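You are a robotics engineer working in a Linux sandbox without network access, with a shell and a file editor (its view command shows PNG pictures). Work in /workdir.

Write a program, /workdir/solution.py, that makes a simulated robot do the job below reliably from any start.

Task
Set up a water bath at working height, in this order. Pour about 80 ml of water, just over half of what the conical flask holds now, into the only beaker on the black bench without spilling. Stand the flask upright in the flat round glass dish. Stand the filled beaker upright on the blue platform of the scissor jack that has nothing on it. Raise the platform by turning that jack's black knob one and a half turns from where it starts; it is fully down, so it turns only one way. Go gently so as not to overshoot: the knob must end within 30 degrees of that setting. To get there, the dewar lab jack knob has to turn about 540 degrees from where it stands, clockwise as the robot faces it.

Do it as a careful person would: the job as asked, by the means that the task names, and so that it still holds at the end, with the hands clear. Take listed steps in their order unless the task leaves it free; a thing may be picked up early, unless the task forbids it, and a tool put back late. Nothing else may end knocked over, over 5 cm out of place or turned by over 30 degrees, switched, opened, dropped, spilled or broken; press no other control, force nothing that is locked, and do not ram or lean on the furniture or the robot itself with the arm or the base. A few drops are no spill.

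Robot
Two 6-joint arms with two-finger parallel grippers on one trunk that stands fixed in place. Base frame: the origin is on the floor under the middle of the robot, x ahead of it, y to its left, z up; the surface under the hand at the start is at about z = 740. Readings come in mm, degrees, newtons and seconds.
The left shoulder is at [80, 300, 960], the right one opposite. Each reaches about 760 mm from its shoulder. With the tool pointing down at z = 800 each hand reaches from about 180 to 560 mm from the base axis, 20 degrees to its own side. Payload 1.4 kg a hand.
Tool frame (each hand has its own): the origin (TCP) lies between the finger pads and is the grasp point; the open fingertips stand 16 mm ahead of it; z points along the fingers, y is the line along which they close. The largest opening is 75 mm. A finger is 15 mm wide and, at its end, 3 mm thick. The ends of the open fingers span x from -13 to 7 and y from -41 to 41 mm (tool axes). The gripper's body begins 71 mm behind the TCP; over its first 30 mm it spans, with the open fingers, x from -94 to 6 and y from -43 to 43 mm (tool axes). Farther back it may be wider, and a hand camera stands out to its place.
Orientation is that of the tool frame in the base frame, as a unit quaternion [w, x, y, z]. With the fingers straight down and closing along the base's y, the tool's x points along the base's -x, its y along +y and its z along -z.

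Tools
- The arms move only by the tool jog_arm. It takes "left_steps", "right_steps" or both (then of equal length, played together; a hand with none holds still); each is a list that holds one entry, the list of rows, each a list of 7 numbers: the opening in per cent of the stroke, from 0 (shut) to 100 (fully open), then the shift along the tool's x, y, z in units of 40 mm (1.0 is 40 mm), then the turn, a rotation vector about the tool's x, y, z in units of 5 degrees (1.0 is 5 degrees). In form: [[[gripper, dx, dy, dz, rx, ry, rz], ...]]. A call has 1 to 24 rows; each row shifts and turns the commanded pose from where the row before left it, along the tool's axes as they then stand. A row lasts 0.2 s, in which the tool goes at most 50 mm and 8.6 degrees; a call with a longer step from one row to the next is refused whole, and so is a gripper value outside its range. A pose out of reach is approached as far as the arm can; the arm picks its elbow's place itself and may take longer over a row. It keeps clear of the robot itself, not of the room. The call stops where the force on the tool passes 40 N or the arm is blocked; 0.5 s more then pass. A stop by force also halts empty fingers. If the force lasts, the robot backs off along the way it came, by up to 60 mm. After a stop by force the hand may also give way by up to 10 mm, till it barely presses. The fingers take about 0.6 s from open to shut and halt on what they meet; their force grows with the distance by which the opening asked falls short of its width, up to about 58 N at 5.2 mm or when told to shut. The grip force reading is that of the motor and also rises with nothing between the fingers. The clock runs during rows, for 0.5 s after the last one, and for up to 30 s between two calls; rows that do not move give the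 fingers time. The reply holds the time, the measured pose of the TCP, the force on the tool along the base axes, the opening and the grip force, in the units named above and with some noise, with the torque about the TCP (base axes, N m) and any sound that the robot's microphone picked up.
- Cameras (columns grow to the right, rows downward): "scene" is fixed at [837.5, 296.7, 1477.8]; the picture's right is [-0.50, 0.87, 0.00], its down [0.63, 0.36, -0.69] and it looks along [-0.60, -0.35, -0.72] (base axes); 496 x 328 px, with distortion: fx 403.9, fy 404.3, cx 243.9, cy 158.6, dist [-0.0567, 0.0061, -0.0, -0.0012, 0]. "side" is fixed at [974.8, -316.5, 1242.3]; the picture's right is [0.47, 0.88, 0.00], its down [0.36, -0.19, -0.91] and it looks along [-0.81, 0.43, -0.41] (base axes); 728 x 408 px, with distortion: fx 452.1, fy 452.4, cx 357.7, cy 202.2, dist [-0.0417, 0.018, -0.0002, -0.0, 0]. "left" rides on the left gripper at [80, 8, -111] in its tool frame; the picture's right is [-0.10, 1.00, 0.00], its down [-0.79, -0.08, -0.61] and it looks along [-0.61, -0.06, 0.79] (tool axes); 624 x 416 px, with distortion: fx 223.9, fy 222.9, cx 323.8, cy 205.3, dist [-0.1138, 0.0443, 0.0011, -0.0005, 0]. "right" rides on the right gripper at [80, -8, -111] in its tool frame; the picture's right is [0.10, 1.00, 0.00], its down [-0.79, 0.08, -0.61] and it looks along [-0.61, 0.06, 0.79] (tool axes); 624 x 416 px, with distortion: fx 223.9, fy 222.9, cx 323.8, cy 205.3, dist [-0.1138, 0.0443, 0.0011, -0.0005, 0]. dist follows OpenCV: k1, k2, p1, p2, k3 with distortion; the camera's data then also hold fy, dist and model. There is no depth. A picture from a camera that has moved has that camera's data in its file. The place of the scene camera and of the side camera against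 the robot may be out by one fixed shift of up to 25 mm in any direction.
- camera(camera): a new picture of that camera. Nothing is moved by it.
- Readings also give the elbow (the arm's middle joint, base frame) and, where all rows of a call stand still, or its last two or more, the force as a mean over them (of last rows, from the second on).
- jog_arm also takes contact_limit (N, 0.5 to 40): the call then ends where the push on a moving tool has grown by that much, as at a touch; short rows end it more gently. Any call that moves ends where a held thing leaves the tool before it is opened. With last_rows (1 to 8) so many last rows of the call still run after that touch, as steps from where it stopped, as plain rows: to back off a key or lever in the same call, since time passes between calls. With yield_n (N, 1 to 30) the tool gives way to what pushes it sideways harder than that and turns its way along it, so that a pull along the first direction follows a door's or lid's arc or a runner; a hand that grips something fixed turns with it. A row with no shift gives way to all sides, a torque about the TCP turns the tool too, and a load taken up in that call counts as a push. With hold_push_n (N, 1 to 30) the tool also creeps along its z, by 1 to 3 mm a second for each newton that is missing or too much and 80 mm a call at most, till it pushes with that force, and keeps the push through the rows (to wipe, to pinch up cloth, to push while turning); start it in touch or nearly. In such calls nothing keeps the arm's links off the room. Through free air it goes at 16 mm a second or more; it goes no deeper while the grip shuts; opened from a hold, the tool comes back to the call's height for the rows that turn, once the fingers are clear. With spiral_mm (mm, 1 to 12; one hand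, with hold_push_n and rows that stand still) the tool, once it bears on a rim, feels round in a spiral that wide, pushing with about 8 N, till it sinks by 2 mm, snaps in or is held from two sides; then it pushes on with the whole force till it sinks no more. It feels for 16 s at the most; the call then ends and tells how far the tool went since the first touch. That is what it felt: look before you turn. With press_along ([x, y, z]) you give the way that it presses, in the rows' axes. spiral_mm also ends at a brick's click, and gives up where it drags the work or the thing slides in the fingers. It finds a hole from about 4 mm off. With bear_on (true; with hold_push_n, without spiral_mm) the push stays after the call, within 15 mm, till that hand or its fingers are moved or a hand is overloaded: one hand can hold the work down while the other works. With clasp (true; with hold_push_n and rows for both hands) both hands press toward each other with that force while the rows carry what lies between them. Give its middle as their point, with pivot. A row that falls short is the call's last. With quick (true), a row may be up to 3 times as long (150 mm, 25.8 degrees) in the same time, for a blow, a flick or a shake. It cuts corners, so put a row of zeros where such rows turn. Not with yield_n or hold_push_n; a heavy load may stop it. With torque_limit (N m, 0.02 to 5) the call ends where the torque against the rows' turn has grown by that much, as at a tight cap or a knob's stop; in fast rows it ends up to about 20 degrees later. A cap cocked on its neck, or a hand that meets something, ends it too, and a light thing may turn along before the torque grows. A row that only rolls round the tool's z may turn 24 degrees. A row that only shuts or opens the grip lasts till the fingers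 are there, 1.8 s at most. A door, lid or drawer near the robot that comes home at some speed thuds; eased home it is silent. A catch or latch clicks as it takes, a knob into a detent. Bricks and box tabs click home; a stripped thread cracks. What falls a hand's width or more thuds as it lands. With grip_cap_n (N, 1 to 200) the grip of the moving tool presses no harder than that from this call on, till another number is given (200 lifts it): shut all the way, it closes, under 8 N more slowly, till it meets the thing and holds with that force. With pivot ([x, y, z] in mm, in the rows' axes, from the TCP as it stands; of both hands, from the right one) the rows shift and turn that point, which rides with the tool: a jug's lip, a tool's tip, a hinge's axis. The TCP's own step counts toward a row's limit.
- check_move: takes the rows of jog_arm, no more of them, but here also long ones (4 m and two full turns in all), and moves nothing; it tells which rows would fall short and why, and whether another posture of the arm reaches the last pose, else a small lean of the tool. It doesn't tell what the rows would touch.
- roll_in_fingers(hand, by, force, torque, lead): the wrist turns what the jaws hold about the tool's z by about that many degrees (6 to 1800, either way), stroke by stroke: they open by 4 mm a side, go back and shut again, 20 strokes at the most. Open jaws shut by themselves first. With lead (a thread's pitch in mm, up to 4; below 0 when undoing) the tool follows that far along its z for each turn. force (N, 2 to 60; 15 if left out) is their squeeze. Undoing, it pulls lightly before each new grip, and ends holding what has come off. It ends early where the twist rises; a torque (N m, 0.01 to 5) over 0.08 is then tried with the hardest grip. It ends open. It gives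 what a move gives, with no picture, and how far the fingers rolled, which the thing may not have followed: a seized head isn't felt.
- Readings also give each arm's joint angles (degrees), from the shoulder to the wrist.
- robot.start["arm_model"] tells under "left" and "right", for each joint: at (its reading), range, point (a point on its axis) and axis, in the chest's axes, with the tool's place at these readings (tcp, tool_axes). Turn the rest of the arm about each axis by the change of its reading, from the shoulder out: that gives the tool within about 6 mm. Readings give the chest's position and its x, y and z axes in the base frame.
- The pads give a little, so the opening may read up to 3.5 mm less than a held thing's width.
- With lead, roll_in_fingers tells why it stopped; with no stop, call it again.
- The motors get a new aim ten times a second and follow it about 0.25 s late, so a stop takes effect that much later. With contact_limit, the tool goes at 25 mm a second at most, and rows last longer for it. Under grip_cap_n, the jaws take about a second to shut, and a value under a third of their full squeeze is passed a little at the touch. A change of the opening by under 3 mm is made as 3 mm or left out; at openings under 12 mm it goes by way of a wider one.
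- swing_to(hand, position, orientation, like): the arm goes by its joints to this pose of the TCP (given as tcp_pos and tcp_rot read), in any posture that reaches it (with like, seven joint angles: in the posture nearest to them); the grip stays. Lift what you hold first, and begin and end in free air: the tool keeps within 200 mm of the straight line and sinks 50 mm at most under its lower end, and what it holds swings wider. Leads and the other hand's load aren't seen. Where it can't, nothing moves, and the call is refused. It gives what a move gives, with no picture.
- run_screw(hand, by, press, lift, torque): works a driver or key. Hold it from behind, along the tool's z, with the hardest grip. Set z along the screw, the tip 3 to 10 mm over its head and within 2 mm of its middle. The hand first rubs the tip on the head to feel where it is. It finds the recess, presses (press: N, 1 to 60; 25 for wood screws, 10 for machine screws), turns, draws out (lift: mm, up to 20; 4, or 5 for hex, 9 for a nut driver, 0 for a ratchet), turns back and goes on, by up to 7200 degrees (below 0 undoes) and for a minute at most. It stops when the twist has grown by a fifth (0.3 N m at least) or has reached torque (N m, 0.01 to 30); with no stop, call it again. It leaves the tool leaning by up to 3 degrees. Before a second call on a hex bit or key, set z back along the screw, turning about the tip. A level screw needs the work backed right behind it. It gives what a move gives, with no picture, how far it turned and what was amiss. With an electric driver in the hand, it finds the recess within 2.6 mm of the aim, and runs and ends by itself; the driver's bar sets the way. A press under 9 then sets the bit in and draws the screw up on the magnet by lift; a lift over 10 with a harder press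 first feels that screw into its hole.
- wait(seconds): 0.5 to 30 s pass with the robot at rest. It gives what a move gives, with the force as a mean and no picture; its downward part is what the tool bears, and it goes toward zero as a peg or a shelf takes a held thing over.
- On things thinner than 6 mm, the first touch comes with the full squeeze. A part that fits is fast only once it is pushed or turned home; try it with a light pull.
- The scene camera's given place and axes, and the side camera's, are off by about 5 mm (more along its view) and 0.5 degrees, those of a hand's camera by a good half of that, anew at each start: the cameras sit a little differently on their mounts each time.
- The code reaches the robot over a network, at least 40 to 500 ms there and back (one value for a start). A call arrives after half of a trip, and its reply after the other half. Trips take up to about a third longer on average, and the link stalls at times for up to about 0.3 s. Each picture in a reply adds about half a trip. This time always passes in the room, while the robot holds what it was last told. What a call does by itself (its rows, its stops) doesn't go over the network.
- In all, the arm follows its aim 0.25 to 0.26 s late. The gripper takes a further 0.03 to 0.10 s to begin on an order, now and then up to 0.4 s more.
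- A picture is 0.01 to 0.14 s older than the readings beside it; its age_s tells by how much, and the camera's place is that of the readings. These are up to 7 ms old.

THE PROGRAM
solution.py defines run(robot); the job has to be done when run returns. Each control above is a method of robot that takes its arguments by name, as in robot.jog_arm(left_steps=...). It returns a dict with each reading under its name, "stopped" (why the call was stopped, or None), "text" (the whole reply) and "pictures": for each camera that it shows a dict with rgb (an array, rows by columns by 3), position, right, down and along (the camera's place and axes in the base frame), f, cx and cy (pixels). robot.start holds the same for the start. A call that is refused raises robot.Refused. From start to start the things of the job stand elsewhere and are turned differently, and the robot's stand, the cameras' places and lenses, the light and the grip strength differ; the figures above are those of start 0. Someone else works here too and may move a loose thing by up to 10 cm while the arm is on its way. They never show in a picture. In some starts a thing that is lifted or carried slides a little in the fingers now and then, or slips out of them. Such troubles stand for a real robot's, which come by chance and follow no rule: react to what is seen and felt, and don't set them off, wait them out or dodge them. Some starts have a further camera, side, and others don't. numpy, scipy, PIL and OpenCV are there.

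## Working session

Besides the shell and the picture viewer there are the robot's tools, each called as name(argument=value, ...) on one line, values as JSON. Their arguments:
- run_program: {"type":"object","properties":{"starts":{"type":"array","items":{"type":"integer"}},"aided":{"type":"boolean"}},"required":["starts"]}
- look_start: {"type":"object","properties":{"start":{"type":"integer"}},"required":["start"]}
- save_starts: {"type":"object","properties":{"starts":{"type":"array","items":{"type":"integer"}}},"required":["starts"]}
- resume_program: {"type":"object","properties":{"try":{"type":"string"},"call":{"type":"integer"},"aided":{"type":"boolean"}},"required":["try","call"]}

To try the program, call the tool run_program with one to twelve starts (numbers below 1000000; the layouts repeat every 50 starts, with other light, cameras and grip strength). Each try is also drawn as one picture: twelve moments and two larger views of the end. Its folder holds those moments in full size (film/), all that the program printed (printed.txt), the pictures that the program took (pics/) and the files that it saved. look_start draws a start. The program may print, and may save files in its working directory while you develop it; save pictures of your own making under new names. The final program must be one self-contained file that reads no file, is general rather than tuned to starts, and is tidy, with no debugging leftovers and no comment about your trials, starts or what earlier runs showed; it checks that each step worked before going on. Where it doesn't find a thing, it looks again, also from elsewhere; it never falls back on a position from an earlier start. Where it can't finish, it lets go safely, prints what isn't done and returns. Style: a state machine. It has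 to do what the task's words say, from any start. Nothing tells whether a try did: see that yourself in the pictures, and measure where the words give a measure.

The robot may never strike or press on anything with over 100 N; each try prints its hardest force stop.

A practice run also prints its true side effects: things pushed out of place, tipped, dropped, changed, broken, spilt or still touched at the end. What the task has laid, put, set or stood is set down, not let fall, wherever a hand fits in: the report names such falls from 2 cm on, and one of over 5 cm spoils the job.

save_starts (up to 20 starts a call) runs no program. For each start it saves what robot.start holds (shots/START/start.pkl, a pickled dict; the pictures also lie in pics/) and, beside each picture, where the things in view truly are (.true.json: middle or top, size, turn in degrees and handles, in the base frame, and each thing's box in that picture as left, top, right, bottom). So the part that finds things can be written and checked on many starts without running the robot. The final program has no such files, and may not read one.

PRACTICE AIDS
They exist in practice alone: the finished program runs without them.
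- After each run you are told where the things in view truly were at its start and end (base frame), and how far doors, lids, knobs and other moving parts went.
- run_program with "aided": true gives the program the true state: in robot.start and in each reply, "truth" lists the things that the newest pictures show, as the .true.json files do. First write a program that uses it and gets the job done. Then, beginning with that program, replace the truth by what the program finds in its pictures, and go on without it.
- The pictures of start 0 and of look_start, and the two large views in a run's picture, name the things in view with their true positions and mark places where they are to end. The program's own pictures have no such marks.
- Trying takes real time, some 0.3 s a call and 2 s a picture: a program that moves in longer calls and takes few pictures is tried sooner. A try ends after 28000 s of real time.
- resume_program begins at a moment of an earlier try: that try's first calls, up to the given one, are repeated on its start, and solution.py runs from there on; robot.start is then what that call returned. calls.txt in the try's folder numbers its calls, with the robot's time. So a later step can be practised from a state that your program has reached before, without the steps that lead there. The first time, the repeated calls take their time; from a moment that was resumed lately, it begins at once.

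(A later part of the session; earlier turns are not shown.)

```bash
cd /workdir; cat src/p1_geom.py src/p2_cal.py
```

```text
import copy
import itertools

import cv2
import numpy as np
from scipy import ndimage
from scipy.optimize import least_squares
from scipy.spatial.transform import Rotation

DEG = np.pi / 180
UP = np.array([0.0, 0.0, 1.0])
BENCH = 740.0


# ---------------------------------------------------------------- geometry

def unit(v):
    v = np.asarray(v, float)
    return v / np.linalg.norm(v, axis=-1, keepdims=True)


def turn(vector):
    """Rotation matrix of a rotation vector in degrees."""
    return cv2.Rodrigues(np.asarray(vector, float) * DEG)[0]


def turn_of(matrix):
    """Rotation vector, in degrees, of a rotation matrix."""
    return Rotation.from_matrix(matrix).as_rotvec() / DEG


def rot_x(a):
    c, s = np.cos(a * DEG), np.sin(a * DEG)
    return np.array([[1, 0, 0], [0, c, -s], [0, s, c]])


def rot_y(a):
    c, s = np.cos(a * DEG), np.sin(a * DEG)
    return np.array([[c, 0, s], [0, 1, 0], [-s, 0, c]])


def rot_z(a):
    c, s = np.cos(a * DEG), np.sin(a * DEG)
    return np.array([[c, -s, 0], [s, c, 0], [0, 0, 1]])


def heading(a):
    return np.array([np.cos(a * DEG), np.sin(a * DEG), 0.0])


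def azimuth(v):
    return np.arctan2(v[1], v[0]) / DEG


def wrap(a, period=360.0):
    return (a + period / 2) % period - period / 2


def at_height(p, z):
    return np.array([p[0], p[1], z], float)


def tool_axes(az, dip, roll=0.0):
    """Tool whose fingers head to `az`, `dip` degrees below level, with the camera beneath at roll 0."""
    return rot_z(az) @ rot_y(90 + dip) @ rot_z(roll)


def compose(a, b):
    return a[0] + a[1] @ b[0], a[1] @ b[1]


def invert(a):
    return -a[1].T @ a[0], a[1].T


def moved(pose, shift):
    return pose[0] + shift, pose[1]


def balls_at(balls, pose):
    return np.c_[balls[:, :3] @ pose[1].T + pose[0], balls[:, 3]]


def between(a, b, step, angle):
    """Poses from a (left out) to b on a straight line, at most `step` mm and `angle` degrees apart."""
    w = turn_of(a[1].T @ b[1])
    n = int(max(1, np.ceil(np.linalg.norm(b[0] - a[0]) / step), np.ceil(np.linalg.norm(w) / angle)))
    return [(a[0] + (b[0] - a[0]) * k / n, a[1] @ turn(w * k / n)) for k in range(1, n + 1)]


def smooth(stations, step, angle):
    """Poses along a chain of straight lines, evenly paced but easing in and out."""
    lengths = [max(np.linalg.norm(b[0] - a[0]) / step, np.linalg.norm(turn_of(a[1].T @ b[1])) / angle, 1e-6)
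               for a, b in zip(stations, stations[1:])]
    gone = np.r_[0, np.cumsum(lengths)]
    n = int(np.ceil(gone[-1])) + 3
    pace = np.cumsum(np.minimum(np.minimum(np.arange(1, n + 1), np.arange(n, 0, -1)), 4))
    poses = []
    for t in np.interp(pace / pace[-1] * gone[-1], gone, np.arange(len(gone))):
        i = min(int(t), len(lengths) - 1)
        (p, R), (p1, R1) = stations[i:i + 2]
        poses.append((p + (p1 - p) * (t - i), R @ turn(turn_of(R.T @ R1) * (t - i))))
    return poses


# ---------------------------------------------------------------- the arms' kinematics

SIDE = {"left": 1, "right": -1}
JOINT_LOW = np.array([-148.0, -88, 2, -88, 2, -118])
JOINT_HIGH = np.array([173.0, 118, 175, 88, 178, 118])
UPPER_ARM, FOREARM, WRIST_LINK = 264.0, np.array([-60.0, 0, 245]), 74.0
WRIST_TO_TCP = np.array([44.0, 0, 166.3])
CAMERA_PLACE = {h: np.array([80.0, 8 * s, -111]) for h, s in SIDE.items()}
CAMERA_AXES = {h: unit([[-0.098 * s, 0.995, 0], [-0.787, -0.077 * s, -0.612], [-0.609, -0.06 * s, 0.791]]).T
               for h, s in SIDE.items()}


def arm_root(hand):
    return np.array([60.0, 300 * SIDE[hand], 960])


def chain(hand, q):
    """Shoulder, elbow, the two wrist points and the TCP, and the tool's axes."""
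    m = -SIDE[hand]
    R = rot_z(m * q[0])
    points = [arm_root(hand) + 20 * R[:, 0]]
    for angle, link in zip(q[1:4], (UPPER_ARM * UP, FOREARM, WRIST_LINK * UP)):
        R = R @ rot_y(angle)
        points.append(points[-1] + R @ link)
    R = R @ rot_x(m * (q[4] - 90)) @ rot_z(m * q[5])
    return np.array(points + [points[-1] + R @ WRIST_TO_TCP]), R


def forward(hand, q):
    points, R = chain(hand, q)
    return points[-1], R


def inverse(hand, pose):
    """Joint angles (elbow up) that reach a pose, whatever their limits; None beyond the arm's length."""
    p, R = pose
    m = -SIDE[hand]
    w = p - R @ WRIST_TO_TCP - arm_root(hand)
    base = azimuth(w)
    M = rot_z(-base) @ R
    yaw, pitch = -np.arcsin(np.clip(M[1, 2], -1, 1)), np.arctan2(M[0, 2], M[2, 2])
    roll = azimuth(((rot_y(pitch / DEG) @ rot_x(yaw / DEG)).T @ M)[:, 0])
    r = np.hypot(w[0], w[1]) - 20 - WRIST_LINK * np.sin(pitch)
    z = w[2] - WRIST_LINK * np.cos(pitch)
    fore = np.linalg.norm(FOREARM)
    cosine = (r * r + z * z - UPPER_ARM ** 2 - fore ** 2) / (2 * UPPER_ARM * fore)
    if abs(cosine) > 1:
        return None
    bend = np.arccos(cosine)
    shoulder = np.arctan2(r, z) - np.arctan2(fore * np.sin(bend), UPPER_ARM + fore * cosine)
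    elbow = bend + np.arctan2(-FOREARM[0], FOREARM[2])
    return np.array([m * base, shoulder / DEG, elbow / DEG, wrap((pitch - shoulder - elbow) / DEG),
                     90 + m * yaw / DEG, m * roll])


def joint_margin(q):
    """Degrees left to the nearest joint limit; the stretched elbow counts as one."""
    if q is None:
        return -90.0
    return min((q - JOINT_LOW).min(), (JOINT_HIGH - q).min(), q[2] - 22)


# ---------------------------------------------------------------- pictures

class View:
    """A picture with its camera model. `p` and `R` are the best estimate of where the camera stood."""

    def __init__(self, name, picture):
        self.name = name
        self.rgb = np.asarray(picture["rgb"])
        u, _, v = np.linalg.svd(np.array([picture["right"], picture["down"], picture["along"]], float).T)
        self.p, self.R = np.array(picture["position"], float), u @ v
        self.given = (self.p, self.R)
        self.f = np.array([picture["f"], picture.get("fy", picture["f"])], float)
        self.centre = np.array([picture["cx"], picture["cy"]], float)
        self.dist = np.array(picture.get("dist", np.zeros(5)), float)
        self.free = np.ones(self.rgb.shape[:2], bool)
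        self.joints, self.slack, self.jack_marks = None, np.zeros(6), None
        self.layers = {}

    def shifted(self, x):
        other = copy.copy(self)
        other.p, other.R = self.p + x[:3], turn(x[3:]) @ self.R
        return other

    def distortion(self, x, y):
        k1, k2, p1, p2, k3 = self.dist
        r2 = np.minimum(x * x + y * y, 9.0)
        return (1 + r2 * (k1 + r2 * (k2 + r2 * k3)),
                2 * p1 * x * y + p2 * (r2 + 2 * x * x), p1 * (r2 + 2 * y * y) + 2 * p2 * x * y)

    def project(self, points):
        c = (np.asarray(points, float) - self.p) @ self.R
        z = np.maximum(c[..., 2], 1e-3)
        x, y = np.clip(c[..., 0] / z, -9, 9), np.clip(c[..., 1] / z, -9, 9)
        g, dx, dy = self.distortion(x, y)
        return np.stack([x * g + dx, y * g + dy], -1) * self.f + self.centre

    def local_rays(self, uv):
        t = (np.asarray(uv, float) - self.centre) / self.f
        x, y = t[..., 0], t[..., 1]
        for _ in range(20):
            g, dx, dy = self.distortion(x, y)
            x, y = (x + (t[..., 0] - dx) / g) / 2, (y + (t[..., 1] - dy) / g) / 2
        return unit(np.stack([x, y, np.ones_like(x)], -1))

    def shows(self, uv):
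        """Which of these pixels lie in the picture and are not hidden by the hand itself."""
        h, w = self.free.shape
        inside = (uv[..., 0] > 2) & (uv[..., 0] < w - 3) & (uv[..., 1] > 2) & (uv[..., 1] < h - 3)
        return inside & self.free[np.clip(uv[..., 1], 0, h - 1).astype(int), np.clip(uv[..., 0], 0, w - 1).astype(int)]

    def hide_hand(self, opening):
        """Masks the fingers and the gripper's body, drawn from their outline in the tool's axes."""
        local = copy.copy(self)
        local.p, local.R = CAMERA_PLACE[self.name], CAMERA_AXES[self.name]
        mask = np.zeros(self.free.shape, np.uint8)
        g = opening / 2
        parts = [[(x, s * y, z) for x, y, z in ((8, g, 17), (-14, g, 17), (8, g + 4, 17), (8, g, -70),
                                               (8, g + 31, -56), (8, g + 31, -70), (-45, g, -56), (-45, g + 31, -56))]
                 for s in (1, -1)]
        parts.append([(x, y, z) for x in (-60, -5) for y in (-50, 50) for z in (-60, -130)])
        for part in parts:
            corners = np.array(part, float)
            mix = np.linspace(0, 1, 7)[:, None, None, None]
            outline = local.project((corners[:, None] * mix + corners[None] * (1 - mix)).reshape(-1, 3))
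            cv2.fillConvexPoly(mask, cv2.convexHull(np.clip(outline, -2000, 2000).astype(np.int32)), 1)
        self.free = cv2.dilate(mask, np.ones((9, 9), np.uint8)) == 0

    def layer(self, name):
        if name not in self.layers:
            rgb = cv2.GaussianBlur(self.rgb.astype(np.float32), (0, 0), 0.7)
            self.layers.update(blue=rgb[..., 2], blueness=rgb[..., 2] - rgb[..., 0],
                               paint=((rgb[..., 2] - rgb[..., 0] > 0.36 * rgb[..., 2] + 4)
                                      & (rgb[..., 2] - rgb[..., 1] > 0.17 * rgb[..., 2] + 2)).astype(np.float32),
                               grey=np.sqrt(rgb.mean(2) + 8))
        return self.layers[name]

    def grain(self, blur):
        """Per pixel, as complex numbers of size 1 where distinct: the lines' doubled direction, and the way to the light."""
        if blur not in self.layers:
            grey = self.layer("grey")
            slope = cv2.Scharr(grey, -1, 1, 0) + 1j * cv2.Scharr(grey, -1, 0, 1)
            energy = ndimage.gaussian_filter(abs(slope) ** 2, blur)
            energy += 4 * np.percentile(energy[self.free], 25) + 1e-3
            self.layers[blur] = (ndimage.gaussian_filter(-slope ** 2, blur) / energy,
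                                 ndimage.gaussian_filter(slope, blur) / np.sqrt(energy))
        return self.layers[blur]


def sample(image, uv):
    return ndimage.map_coordinates(image, [uv[..., 1], uv[..., 0]], order=1, mode="nearest")


def plan_grid(centre, half, cell, z):
    """Points of a level square at height z; rows run along x and columns along y."""
    s = np.arange(-half, half + cell / 2, cell)
    x, y = np.meshgrid(centre[0] + s, centre[1] + s, indexing="ij")
    return np.stack([x, y, np.full_like(x, z)], -1)


# ---------------------------------------------------------------- the jack, and the arms' calibration against it

PLATE_HALF = np.array([91.5, 98.4])
PLATE_TOP, FOOT_TOP = BENCH + 56, BENCH + 3.5


class Jack:
    """The jack's place. Its own x points from the knob into the jack, its y to the left, and z is the base's."""

    def __init__(self, x, y, yaw):
        self.origin, self.yaw, self.R = np.array([x, y, 0.0]), yaw, rot_z(yaw)

    def to_base(self, points):
        return np.asarray(points, float) @ self.R.T + self.origin

    def to_own(self, points):
        return (np.asarray(points, float) - self.origin) @ self.R

    def edges(self, eye):
        """Ends of the four edges of the platform and the four of the foot, as their outline is seen from `eye`."""
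        corners = np.array([[-1, -1], [1, -1], [1, 1], [-1, 1]]) * PLATE_HALF
        outward = np.array([[0, -1], [1, 0], [0, 1], [-1, 0]])
        near = ((self.to_own(eye)[:2] - corners) * outward).sum(1) > 0
        z = np.r_[PLATE_TOP - 1.0 * near, np.where(near, BENCH, FOOT_TOP)]
        ends = [self.to_base(np.c_[np.tile(c, (2, 1)), z]) for c in (corners, np.roll(corners, -1, 0))]
        return ends[0], ends[1], np.c_[np.tile(outward, (2, 1)), np.zeros(8)] @ self.R.T

    def covers(self, eye, points, z, margin):
        """Whether the sight lines to these points cross the plate at height z."""
        hit = eye + (points - eye) * ((z - eye[2]) / (points[:, 2] - eye[2]))[:, None]
        return (abs(self.to_own(hit)[:, :2]) < PLATE_HALF + margin).all(1)

    def marks(self, view, reach, count=32):
        """Finds the plates' edges within `reach` pixels of where they are expected: (edge numbers, rays)."""
        a, b, outward = self.edges(view.p)
        edge = np.repeat(np.arange(8), count)
        points = a[edge] + (b - a)[edge] * np.tile(np.linspace(0.04, 0.96, count), 8)[:, None]
        margin = 3 + reach
        backed = (edge < 4) & self.covers(view.p, points, FOOT_TOP, margin)
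        good = ~((edge >= 4) & self.covers(view.p, points, PLATE_TOP, margin)) & ~(backed & (reach > 4))
        uv = view.project(points)
        along = view.project(points + unit(b - a)[edge]) - uv
        normal = unit(np.c_[-along[:, 1], along[:, 0]] + 1e-9)
        normal *= -np.sign(((view.project(points + outward[edge]) - uv) * normal).sum(1))[:, None]
        steps = np.arange(-reach, reach + 0.01, 0.25)
        line = uv[:, None] + normal[:, None] * steps[:, None]
        rise = sample(view.layer("blueness"), line + normal[:, None]) - sample(view.layer("blueness"), line - normal[:, None])
        best = rise.argmax(1)
        found = line[np.arange(len(edge)), best]
        good &= (rise.max(1) > 7) & (best > 0) & (best < len(steps) - 1) & view.shows(found)
        good &= sample(view.layer("paint"), found + 3 * normal) > 0.5
        return edge[good], view.local_rays(found[good])

    def misfit(self, view, marks):
        """Distances in pixels between found marks and the edges."""
        a, b, _ = self.edges(view.p)
        return (marks[1] @ view.R.T * unit(np.cross(a - view.p, b - view.p))[marks[0]]).sum(1) * view.f[0]


def find_platform(views, centre, half):
    """Best match of the platform's rectangle to the blue paint in these views: (Jack, share that is blue)."""
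    cell = 4.0
    grid = plan_grid(centre, half, cell, PLATE_TOP)
    blue, seen = np.zeros(grid.shape[:2], np.float32), np.zeros(grid.shape[:2], np.float32)
    for view in views:
        uv = view.project(grid)
        shown, paint = view.shows(uv), sample(view.layer("paint"), uv)
        weight = shown * (1.0 if view.name in SIDE else 0.2 + 0.5 * paint)
        blue += weight * paint
        seen += weight
    vote = ((2 * blue - seen) / (seen + 0.3)).astype(np.float32)
    offsets = plan_grid((0, 0), 160, cell, 0)
    best = (-np.inf,)
    for yaw in np.arange(-88.0, 90, 2):
        beyond = (abs(offsets @ rot_z(yaw))[..., :2] - PLATE_HALF).max(-1)
        inside = (beyond < 0).astype(np.float32)
        score = cv2.filter2D(vote, -1, inside - ((beyond >= 0) & (beyond < 16)), borderType=cv2.BORDER_CONSTANT)
        i = np.unravel_index(score.argmax(), score.shape)
        if score[i] > best[0]:
            best = (score[i], i, yaw, inside)
    _, i, yaw, inside = best
    share = cv2.filter2D((vote > 0).astype(np.float32), -1, inside / inside.sum(), borderType=cv2.BORDER_CONSTANT)[i]
    return Jack(grid[i][0], grid[i][1], yaw), float(share)


class Calibration:
    """Where the hands and their cameras truly are, fitted to the jack's edges in all pictures so far.

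    Per arm: six joint offsets, a shift and turn of its root, and a shift and turn of the camera on its mount.
    Each picture has a little slack of its own on top of that.
    """

    SPREAD = np.r_[0.7, 0.7, 0.7, 2.2, 2.2, 2.2, 5, 3, 2, 0.3, 0.4, 0.3, 2, 2, 2, 0.3, 0.3, 0.3]
    SLACK = np.r_[0.7, 0.7, 0.7, 0.13, 0.13, 0.13]

    def __init__(self, jack=None):
        self.errors = {hand: np.zeros(18) for hand in SIDE}
        self.jack, self.views = jack, []

    def merit(self):
        """How many marks in all its views the fit explains."""
        return sum((abs(self.jack.misfit(view, view.jack_marks)) < 1).sum() for view in self.views)

    @staticmethod
    def _true(hand, q, e):
        p, R = forward(hand, q + e[:6])
        tilt = turn(e[9:12])
        return arm_root(hand) + e[6:9] + tilt @ (p - arm_root(hand)), tilt @ R

    def true_pose(self, hand, q):
        return self._true(hand, q, self.errors[hand])

    def joints_for(self, hand, pose):
        """The joint readings at which the tool truly has this pose, or None."""
        e = self.errors[hand]
        tilt = turn(e[9:12])
        q = inverse(hand, (arm_root(hand) + tilt.T @ (pose[0] - arm_root(hand) - e[6:9]), tilt.T @ pose[1]))
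        return None if q is None else q - e[:6]

    def camera_pose(self, view, e):
        p0, R0 = forward(view.name, view.joints)
        p, R = self._true(view.name, view.joints, e)
        return p + R @ (R0.T @ (view.given[0] - p0) + e[12:15]), R @ turn(e[15:18]) @ R0.T @ view.given[1]

    def place(self, view):
        p, R = self.camera_pose(view, self.errors[view.name])
        view.p, view.R = p + view.slack[:3], turn(view.slack[3:]) @ R

    def lock_on(self, view, jack, spread):
        """Aligns one view by itself with the jack, from several first guesses; keeps the marks if they fit."""
        best = (0, None)
        guesses = [(0, 0, 0)] + ([] if spread < 1 else [(3, 0, 0), (-3, 0, 0), (0, 3, 0), (0, -3, 0)])
        prior = spread * np.r_[6, 6, 6, 3, 3, 3]
        for guess in guesses:
            x = np.r_[0, 0, 0, view.R @ np.array(guess, float)]
            for reach in (r for r in (24, 12, 6, 3, 2.5) if r <= 24 * spread):
                marks = jack.marks(view.shifted(x), reach)
                if len(marks[0]) < 20:
                    break
                x = least_squares(lambda y: np.r_[jack.misfit(view.shifted(y), marks), y / prior], x,
                                  loss="soft_l1" if reach > 20 else "cauchy", f_scale=reach / 5, max_nfev=12).x
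            else:
                close = abs(jack.misfit(view.shifted(x), marks)) < 1.0
                merit = close.sum() - 2 * np.sum((x / prior) ** 2)
                if merit > best[0] and (np.bincount(marks[0][close] % 4, minlength=4) >= 6).sum() >= 2:
                    best = (merit, (marks[0][close], marks[1][close]))
        view.jack_marks = best[1] if best[0] >= 25 else None
        return view.jack_marks is not None

    def add(self, view, spread):
        """Places a new view, and learns from it if it shows the jack."""
        self.place(view)
        if self.jack is not None and self.lock_on(view, self.jack, spread):
            self.views.append(view)
            self.solve()

    def solve(self, rounds=4):
        first = {"left": 3, "right": 21}
        for _ in range(rounds):
            n = 39 + 6 * len(self.views)
            weight = 1 / np.r_[1e3, 1e3, 1e3, self.SPREAD, self.SPREAD, np.tile(self.SLACK, len(self.views))] ** 2
            state = np.concatenate([np.zeros(3), self.errors["left"], self.errors["right"]] + [v.slack for v in self.views])
            for k, view in enumerate(self.views):
                weight[39 + 6 * k:45 + 6 * k] /= 1 + np.sum((view.slack / self.SLACK) ** 2) / 15
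            normal, pull = np.diag(weight), -weight * state
            for k, view in enumerate(self.views):
                e, jack = self.errors[view.name], self.jack
                r = jack.misfit(view, view.jack_marks)
                by_pose = np.array([jack.misfit(view.shifted(d), view.jack_marks) - r for d in np.eye(6) * 0.01]).T / 0.01
                by_jack = np.array([Jack(*(np.r_[jack.origin[:2], jack.yaw] + d)).misfit(view, view.jack_marks) - r
                                    for d in np.eye(3) * 0.01]).T / 0.01
                if "sensitivity" not in view.layers:
                    p0, R0 = self.camera_pose(view, e)
                    view.layers["sensitivity"] = np.array([np.r_[p - p0, turn_of(R @ R0.T)] for p, R in (
                        self.camera_pose(view, e + d) for d in np.eye(18) * 0.01)]).T / 0.01
                J = np.zeros((len(r), n))
                J[:, :3], J[:, 39 + 6 * k:45 + 6 * k] = by_jack, by_pose
                J[:, first[view.name]:first[view.name] + 18] = by_pose @ view.layers["sensitivity"]
                w = 1 / 0.6 ** 2 / (1 + (r / max(0.6, 1.5 * np.median(abs(r)))) ** 2)
                normal += J.T @ (J * w[:, None])
                pull -= J.T @ (r * w)
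            step = np.linalg.solve(normal, pull)
            self.jack = Jack(*(np.r_[self.jack.origin[:2], self.jack.yaw] + step[:3]))
            for hand, i in first.items():
                self.errors[hand] = self.errors[hand] + step[i:i + 18]
            for k, view in enumerate(self.views):
                view.slack = view.slack + step[39 + 6 * k:45 + 6 * k]
                self.place(view)
```

```bash
cd /workdir; cat src/p3_glass.py src/p4_knob.py
```

```text
# ---------------------------------------------------------------- glassware

class Glass:
    """A round glass thing.

    `foot` is the ring (radius, height) whose near half stands out bright against the bench, `rings` are seen all
    round, `walls` are the straight runs (r0, z0, r1, z1) of its outline, and `posts` (radius, top) enclose it.
    """

    def __init__(self, name, foot, rings, walls, posts, threshold):
        self.name, self.posts, self.threshold = name, posts, threshold
        self.radius, self.height = max(posts)[0], posts[-1][1]
        self.arcs = np.array([(*foot, a) for a in np.linspace(-75, 75, 24)]
                             + [(r, z, a) for r, z in rings for a in np.linspace(0, 360, int(0.8 * r), endpoint=False)]).T
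        self.wall = np.array([(r0 + (r1 - r0) * t, z0 + (z1 - z0) * t, (r1 - r0) / (z1 - z0), side)
                              for r0, z0, r1, z1 in walls for t in np.linspace(0, 1, int((z1 - z0) / 7))
                              for side in (1, -1)]).reshape(-1, 4).T

    def outline(self, eyes):
        """Points and directions of its visible lines, foot first, in its own axes, for each of these eye points."""
        facing = np.arctan2(eyes[:, 1:2], eyes[:, :1])
        r, z, a = self.arcs
        a = facing + a * DEG
        arcs = np.stack([r * np.cos(a), r * np.sin(a), z + 0 * a, -np.sin(a), np.cos(a), 0 * a], -1)
        r, z, slope, side = self.wall
        a = facing + side * np.arccos(np.clip((r + slope * (eyes[:, 2:] - z)) / np.hypot(eyes[:, :1], eyes[:, 1:2]), -1, 1))
        walls = np.stack([r * np.cos(a), r * np.sin(a), z + 0 * a, slope * np.cos(a), slope * np.sin(a), 1 + 0 * a], -1)
        lines = np.concatenate([arcs, walls], 1)
        return lines[..., :3], lines[..., 3:]

    def balls(self):
        """Balls (x, y, z, radius) that cover it, in its own axes."""
        return np.array([(*((r - 12) * heading(a) + z * UP), 12) for (r, top), z in zip(self.posts, (12, 42, 78, 132))
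                         for a in range(0, 360, 45)])

    def match(self, views, places, blur, axes=np.eye(3)):
        """How well the pictures show the thing with its foot at each of these places: about 0 (not at all) to 1."""
        total, count = np.zeros(len(places)), np.zeros(len(places))
        for view in views:
            points, tangents = self.outline((view.p - places) @ axes)
            points = points @ axes.T + places[:, None]
            uv = view.project(points)
            along = view.project(points + tangents @ axes.T) - uv
            along = np.exp(1j * np.arctan2(along[..., 1], along[..., 0]))
            lines, steps = view.grain(blur)
            fit = (sample(lines, uv) / along ** 2).real
            fit[:, :24] += (1j * sample(steps, uv[:, :24]) / along[:, :24]).real
            shown = view.shows(uv)
            total += (fit * shown).sum(1)
            count += shown.sum(1)
        return total / np.maximum(count, 0.75 * points.shape[1] * np.sqrt(len(views)))

    def refine(self, views, place):
        for half, cell in ((4.0, 1.0), (1.0, 0.25)):
            places = plan_grid(place, half, cell, place[2]).reshape(-1, 3)
            score = self.match(views, places, 0.8)
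            place = places[score.argmax()]
        return place, float(score.max())

    def search(self, views, places):
        """The best of these places for the thing, refined: (place, match)."""
        score = np.concatenate([self.match(views, part, 1.6) for part in np.array_split(places, len(places) // 2000 + 1)])
        found = []
        for _ in range(3):
            peak = places[score.argmax()]
            found.append(self.refine(views, peak))
            score[np.linalg.norm(places - peak, axis=1) < 9] = -1
        return max(found, key=lambda f: f[1])


FLASK = Glass("flask", (41.3, 4.3), ((17, 145),), ((41.2, 6, 20.5, 86), (15.7, 106, 16.2, 139)),
              ((42, 30), (35, 60), (28, 100), (19, 146)), 0.8)
BEAKER = Glass("beaker", (33.8, 3.8), ((34.6, 95.8),), ((33.9, 8, 34.1, 90),), ((35, 30), (35, 60), (38, 96)), 0.62)
DISH = Glass("dish", (43.2, 3), ((43, 2.5), (43.2, 15)), (), ((45, 15),), 0.56)


def fit_in_hand(thing, view, tool, grasp):
    """The held thing's pose in the tool's axes that best fits the picture, starting from `grasp`: (pose, match).

    Between the pads it can only slide, and turn about the line along which they close.
    """
    best = (grasp, -np.inf)
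    for half, cell, angles, blur in ((24.0, 3.0, range(-16, 17, 2), 1.6), (3.0, 1.0, np.arange(-2, 2.1, 0.5), 0.8),
                                     (1.0, 0.33, np.arange(-0.5, 0.6, 0.25), 0.8)):
        start, best = best[0], (best[0], -np.inf)
        shifts = plan_grid((0, 0), half, cell, 0).reshape(-1, 3)[:, [0, 2, 1]]
        for angle in angles:
            places, axes = start[0] + shifts, rot_y(angle) @ start[1]
            score = thing.match([view], tool[0] + places @ tool[1].T, blur, tool[1] @ axes)
            if score.max() > best[1]:
                best = ((places[score.argmax()], axes), float(score.max()))
    return best


class LevelGauge:
    """Reads the beaker's content from the far edge of the water's surface, against a picture of it empty.

    Below that edge the far wall looks lighter than it did; drops above it show only as thin streaks.
    """

    HEIGHTS = np.arange(-3, 62, 0.25)
    INNER_RADIUS = 33.3

    def __init__(self, views, place, dry):
        self.place, self.floor = place, 2.75
        self.empty = np.mean([self.wall(view) for view in views], axis=0)
        if dry:
            fading = -np.median(ndimage.gaussian_filter1d(self.empty, 4, axis=0, order=1), axis=1)
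            self.floor = self.HEIGHTS[np.where((self.HEIGHTS > 0) & (self.HEIGHTS < 6), fading, -np.inf).argmax()]
        else:
            self.empty[:] = np.median(self.empty[self.HEIGHTS > 42], axis=0)

    def wall(self, view):
        """The far wall's brightness by height and direction."""
        around = np.array([heading(azimuth(self.place - view.p) + a) for a in np.linspace(-55, 55, 45)])
        uv = view.project(self.place + self.INNER_RADIUS * around + self.HEIGHTS[:, None, None] * UP)
        return sample(view.rgb.astype(np.float32).mean(2) + 2, uv)

    def millilitres(self, view):
        wall = self.wall(view)
        exposure = np.percentile((wall / self.empty)[self.HEIGHTS > 42], 40)
        lighter = ndimage.gaussian_filter1d(np.percentile(wall / exposure - self.empty, 40, axis=1), 2)
        above = self.HEIGHTS > self.floor + 1.5
        plateau = lighter[above & (self.HEIGHTS < 42)].max()
        if plateau < 0.13 * np.median(self.empty):
            return 0.0
        wet = np.minimum(lighter / plateau, 0.8) - 0.4
        height = self.HEIGHTS[above][np.cumsum(wet[above]).argmax()]
        return np.pi * self.INNER_RADIUS ** 2 * (height - self.floor) / 1000


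# ---------------------------------------------------------------- the knob

KNOB_X, KNOB_Z, KNOB_RISE = -125.5, BENCH + 28, 7.5 / 540
KNOB_FACE, LOBES = -133.0, 7


def lobe_phase(view, jack, height):
    """Fits the dark star of the knob's face: (a lobe's angle clockwise from straight up, match from 0 to 1)."""
    cell, half = 0.5, 36.0
    face = plan_grid((0, 0), half, cell, 0)
    right, up = face[..., 0], face[..., 1]
    grey = sample(view.layer("grey"), view.project(jack.to_base(np.stack([KNOB_FACE + 0 * up, -right, height + up], -1))))
    radius, angle = np.hypot(right, up), np.arctan2(right, up)
    dark = np.percentile(grey[radius < 20], 40)
    light = np.clip((grey - dark) / (0.25 * dark), 0, 1).astype(np.float32)
    inner, best = slice(12, -12), (0.0, -1.0)
    for phase in np.arange(0, 360 / LOBES, 1.0):
        beyond = (radius - 22 - 2 * np.cos(LOBES * (angle - phase * DEG)))[inner, inner]
        edge = (beyond * np.exp(-(beyond / 3) ** 2)).astype(np.float32)
        edge = np.maximum(edge, 0) / edge[edge > 0].sum() - np.minimum(edge, 0) / edge[edge < 0].sum()
        match = float(cv2.matchTemplate(light, edge, cv2.TM_CCORR).max())
        if match > best[1]:
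            best = (phase, match)
    return best
```

```bash
cd /workdir; cat src/p5_arm.py src/p6_plan.py
```

```text
# ---------------------------------------------------------------- moving an arm

class Trouble(Exception):
    """A step did not work."""


class Arm:
    """Moves one hand to true poses, allowing for the calibration and for the lag and sag of its soft joints."""

    LAG = np.array([0.18, 0.6, 0.42, 0.27, 0.29, 0.3])
    STIFFNESS = np.array([80.0, 80, 80, 10, 10, 10])

    def __init__(self, robot, hand, calibration):
        self.robot, self.hand, self.calibration = robot, hand, calibration
        self.opening = 100.0
        self.sag, self.direction = np.zeros(6), np.zeros(6)
        self.thing, self.grasp, self.taken_from, self.mass = None, None, None, 0.0
        self.read(robot.start)
        self.command, self.target, self.in_step = self.reading, self.q, True

    def read(self, reply):
        w, x, y, z = reply[self.hand + "_tcp_rot"]
        self.reading = (np.array(reply[self.hand + "_tcp_pos"], float), Rotation.from_quat([x, y, z, w]).as_matrix())
        self.q = np.delete(np.array(reply[self.hand + "_joint angles"], float), 2)
        self.width = float(reply[self.hand + "_grip_width"])
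        self.force = np.array(reply.get(self.hand + "_mean force", reply[self.hand + "_contact_force"]), float)
        self.reply = reply

    @property
    def pose(self):
        """Where the tool truly is."""
        p0, R0 = forward(self.hand, self.q)
        p, R = self.calibration.true_pose(self.hand, self.q)
        return p + R @ R0.T @ (self.reading[0] - p0), R @ R0.T @ self.reading[1]

    @property
    def load_pose(self):
        """Where the held thing truly is."""
        return compose(self.pose, self.grasp)

    @property
    def load_balls(self):
        return None if self.thing is None else balls_at(self.thing.balls(), self.grasp)

    @property
    def aim(self):
        """The true pose that the tool was last sent to."""
        return self.calibration.true_pose(self.hand, self.target)

    def joints(self, pose):
        q = self.calibration.joints_for(self.hand, pose)
        if joint_margin(q) < -6:
            raise Trouble("a pose is out of the %s arm's reach" % self.hand)
        return np.clip(q, JOINT_LOW + 1, JOINT_HIGH - 1)

    def droop(self, q):
        """Degrees by which the load pulls each joint off its command."""
        if not self.mass:
            return np.zeros(6)
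        centre = (self.grasp[0] + 45 * self.grasp[1][:, 2], np.eye(3))
        heights = np.array([compose(forward(self.hand, q + d), centre)[0][2] for d in np.vstack([np.zeros(6), np.eye(6)])])
        return -9.81e-3 * self.mass * (heights[1:] - heights[0]) / DEG ** 2 / self.STIFFNESS

    def _command_for(self, q):
        moving = abs(q - self.target) > 0.04
        self.direction = np.where(moving, np.sign(q - self.target), self.direction)
        self.target = q
        command = q + self.sag + self.LAG * self.direction - self.droop(q)
        return forward(self.hand, np.clip(command, JOINT_LOW + 0.3, JOINT_HIGH - 0.3))

    def _send(self, commands, **options):
        """Plays commanded poses as rows. Returns why the robot stopped, or None."""
        rows, last = [], self.command
        for command in commands:
            for p, R in between(last, command, 48, 8.4):
                rows.append([self.opening, *(last[1].T @ (p - last[0]) / 40), *(turn_of(last[1].T @ R) / 5)])
                last = (p, R)
        self.command = last
        for k in range(0, len(rows), 24):
            steps = [[[float(x) for x in row] for row in rows[k:k + 24]]]
            self.read(self.robot.jog_arm(**{self.hand + "_steps": steps}, **options))
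            stop = self.reply["stopped"] or ("out of reach" if "hand out of reach" in self.reply["text"] else None)
            if stop:
                self.command, self.target, self.direction = self.reading, self.q, np.zeros(6)
                self.in_step = False
                return stop
        return None

    def regain_step(self):
        """After a stop the robot's commanded pose is known only roughly; an absolute move makes it exact again."""
        if self.in_step:
            return
        x, y, z, w = Rotation.from_matrix(self.command[1]).as_quat()
        try:
            self.read(self.robot.swing_to(hand=self.hand, position=self.command[0].tolist(), orientation=[w, x, y, z],
                                          like=np.insert(self.q, 2, 0).tolist()))
            self.in_step = not self.reply["stopped"]
        except self.robot.Refused:
            pass

    def lead(self, poses):
        """One row for each true pose."""
        stop = self.follow_joints([self.joints(pose) for pose in poses])
        if stop:
            raise Trouble("the %s arm was stopped: %s" % (self.hand, stop))

    def follow_joints(self, path, **options):
        return self._send([self._command_for(q) for q in path], **options)

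    def move(self, pose, step=20.0, angle=5.0):
        """Straight line to a true pose."""
        self.lead(smooth([self.aim, pose], step, angle))

    def rest(self, rows=2, **options):
        return self._send([self.command] * rows, **options)

    def bear(self, mass):
        """Takes up a weight (kg), or hands it over to what the thing stands on, without moving the tool."""
        commands, sag = [], self.sag
        for share, self.mass in zip(np.linspace(1, 0, 6), np.linspace(self.mass, mass, 6)):
            self.sag, self.direction = sag * share, self.direction * share
            commands.append(self._command_for(self.target))
        return self._send(commands[1:])

    def grip(self, width, rows=1, **options):
        self.opening = float(np.clip(width / 0.75, 0, 100))
        return self.rest(rows, **options)

    def settle(self, pose=None, tolerance=1.0, tries=5):
        """Works the joints through their friction until the tool is at the pose. Returns the error left, in mm."""
        pose = self.aim if pose is None else pose
        goal = self.joints(pose)
        for attempt in range(tries + 1):
            p, R = self.pose
            error = np.linalg.norm(p - pose[0]) + 1.0 * np.linalg.norm(turn_of(R.T @ pose[1]))
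            if error < tolerance or attempt == tries:
                return error
            miss = goal - self.joints(self.pose)
            wanted = abs(miss) > 0.06
            self.sag = self.sag + wanted * (miss - (goal - self.target))
            self.direction = np.where(wanted, np.sign(miss), self.direction)
            self.target = np.where(wanted, goal, self.target)
            self._send([self._command_for(self.target)] * 2)

    def glance(self):
        """A picture from the hand's camera, placed by the calibration as it stands."""
        view = View(self.hand, self.robot.camera(camera=self.hand)["pictures"][self.hand])
        view.joints = self.q
        view.hide_hand(self.width)
        self.calibration.place(view)
        return view

    def look(self, spread=0.3):
        """A picture taken at rest; where it shows the jack, it also improves the calibration."""
        self.rest(2)
        view = self.glance()
        self.calibration.add(view, spread)
        return view


# ---------------------------------------------------------------- what the arms must keep clear of

SHOULDER_PLATE = ((-100, -450, 795), (168, 450, 853))
BENCH_EDGE = -238.0
FAR_FROM_TIPS = np.r_[3:5, 8:28]  # among the balls that cover an arm


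def look_pose(hand, point, az, elevation, distance, above=22.0, roll=0.0):
    """Tool pose whose camera looks toward `az` and down at a point that lies `above` degrees up the picture."""
    sight = rot_z(az) @ rot_y(90 + elevation)
    R = sight @ rot_z(90 + roll) @ rot_x(-above) @ CAMERA_AXES[hand].T
    return point - distance * sight[:, 2] - R @ CAMERA_PLACE[hand], R


def arm_balls(hand, q, opening=75.0):
    """Balls (x, y, z, radius) that cover the arm; the first ten are the fingers."""
    points, R = chain(hand, q)
    g = opening / 2
    tool = np.array([(x, s * (g + y), z, r) for s in (1, -1) for x, y, z, r in (
        (-3, 2, 8, 9), (-10, 7, -20, 15), (-15, 13, -55, 20), (-50, 13, -60, 17), (-82, 13, -64, 12))]
        + [(x, y, -84, 24) for x in (-22, -66) for y in (-24, 24)]
        + [(-44, 0, z, 35) for z in (-115, -145, -175)]
        + [(88, 0, -121, 24), (50, 0, -125, 11), (20, 0, -125, 11)], float)
    upward = unit(points[3] - points[2])
    outward = np.cross(upward, rot_z(-SIDE[hand] * q[0])[:, 1])
    links = [(*(points[3] + 55 * outward), 42), (*points[2], 45), (*points[1], 50)]
    links += [(*(points[1] + (points[2] - points[1]) * t), 38) for t in (0.25, 0.5, 0.75)]
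    links += [(*(points[0] + (points[1] - points[0]) * t), 40) for t in (0.4, 0.7)]
    return np.vstack([balls_at(tool, (points[-1], R)), links])


def box_gap(points, low, high):
    d = np.maximum(np.asarray(low) - points, points - np.asarray(high))
    return np.linalg.norm(np.maximum(d, 0), axis=1) + np.minimum(d.max(1), 0)


def post_gap(points, place, radius, top):
    d = np.c_[np.linalg.norm(points[:, :2] - place[:2], axis=1) - radius, points[:, 2] - top]
    return np.linalg.norm(np.maximum(d, 0), axis=1) + np.minimum(d.max(1), 0)


class Room:
    """Free space: above the bench, off the robot, the jack, the glassware and the clutter round the work area."""

    def __init__(self, jack, posts=(), other_arm=None, ceiling_of_unknown=None):
        self.jack, self.posts, self.other_arm, self.unknown = jack, list(posts), other_arm, ceiling_of_unknown

    @staticmethod
    def robot_hides(eye, point):
        line = np.linspace(0, 1, 15)[:, None]
        return (box_gap(eye + (point - eye) * line, *SHOULDER_PLATE) < 42 * line[:, 0]).any()

    def gaps(self, balls, bench=True):
        p, own = balls[:, :3], self.jack.to_own(balls[:, :3])
        gaps = [p[:, 2] - BENCH * bench,
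                box_gap(p, *SHOULDER_PLATE),
                post_gap(p, np.array([-40.0, 0]), 40, 2000),
                box_gap(own, (*-PLATE_HALF, 0), (*PLATE_HALF, PLATE_TOP)),
                box_gap(own, (-128, -28, 0), (0, 28, PLATE_TOP)),
                box_gap(own, (120, 120, 0), (900, 900, 905)), box_gap(own, (25, 325, 0), (900, 900, 840)),
                box_gap(own, (115, -900, 0), (900, -280, 935)), box_gap(own, (0, -900, 0), (900, -325, 785)),
                box_gap(own, (-120, -900, 0), (900, -570, 960))]
        gaps += [post_gap(p, *post) for post in self.posts]
        if self.unknown is not None:
            gaps.append(box_gap(own, (-250, -900, 0), (900, 900, self.unknown)))
        gaps = np.min(gaps, axis=0) - balls[:, 3]
        return gaps if self.other_arm is None else np.minimum(gaps, self.arm_gaps(balls))

    def arm_gaps(self, balls):
        apart = np.linalg.norm(balls[:, None, :3] - self.other_arm[None, :, :3], axis=2) - self.other_arm[:, 3]
        return apart.min(1) - balls[:, 3] - 15

    def clearance(self, hand, q, opening=75.0, load=None):
        """Least gap, in mm, between the room and the arm with the balls that it carries (tool axes)."""
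        balls = arm_balls(hand, q, opening)
        gap = min(self.gaps(balls).min(), (post_gap(balls[:22, :3], arm_root(hand), 55, 1010) - balls[:22, 3]).min())
        if load is not None:
            carried = balls_at(load, forward(hand, q))
            gap = min(gap, self.gaps(carried).min(), (post_gap(carried[:, :3], arm_root(hand), 55, 1010) - load[:, 3]).min())
        return gap


def joint_line(hand, a, b, step=30.0, angle=7.0):
    """Joint angles from a (left out) to b, in steps that move the tool by about `step` mm and `angle` degrees."""
    poses = [forward(hand, a + (b - a) * t) for t in np.linspace(0, 1, 5)]
    need = max(max(np.linalg.norm(v[0] - u[0]) / step, np.linalg.norm(turn_of(u[1].T @ v[1])) / angle)
               for u, v in zip(poses, poses[1:]))
    n = max(1, int(np.ceil(4 * need)))
    return [a + (b - a) * k / n for k in range(1, n + 1)]


def find_route(hand, start, goal, room, opening=75.0, wanted=15.0):
    """A path of joint angles for the empty hand: direct, or by way of raised postures. None if all are blocked."""
    def raised(q, up, back=0.0):
        p, R = forward(hand, q)
        for share in (1.0, 0.7, 0.4):
            for lean in (0, 10, 20, 35):
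                higher = inverse(hand, (p + share * (up * UP - back * R[:, 2]),
                                        turn(-lean * rot_z(-SIDE[hand] * q[0])[:, 1]) @ R))
                if joint_margin(higher) > 0:
                    return higher
        return q

    at_start, at_goal = (room.clearance(hand, q, opening) - 2 for q in (start, goal))
    tucked = np.array([(start[0] + goal[0]) / 2, 0, 80, 60, 90, (start[5] + goal[5]) / 2])
    ways = [[]] + [via for way in ((45, 30), (60, 0), (110, 60), (130, 0), (220, 0)) for via in (
        [raised(start, *way)], [raised(goal, *way)], [raised(start, *way), raised(goal, *way)])]
    ways += [[raised(start, *way), *middle, raised(goal, *way)] for way in ((110, 60), (130, 0))
             for middle in ([tucked], [np.r_[start[0], tucked[1:]], np.r_[goal[0], tucked[1:]]])]
    best = (None, -6.0)
    for via in ways:
        stations = [start, *via, goal]
        path = [q for a, b in zip(stations, stations[1:]) for q in joint_line(hand, a, b)]
        gone = np.cumsum([np.linalg.norm(forward(hand, a)[0] - forward(hand, b)[0]) for a, b in zip([start] + path, path)])
        needed = np.minimum(wanted, np.minimum(at_start + gone / 8, max(at_goal, 0) + (gone[-1] - gone) / 8))
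        spare = min(room.clearance(hand, q, opening) - gap for q, gap in zip(path, needed))
        if spare > best[1]:
            best = (path, spare)
        if spare >= 0:
            break
    return best[0]
```

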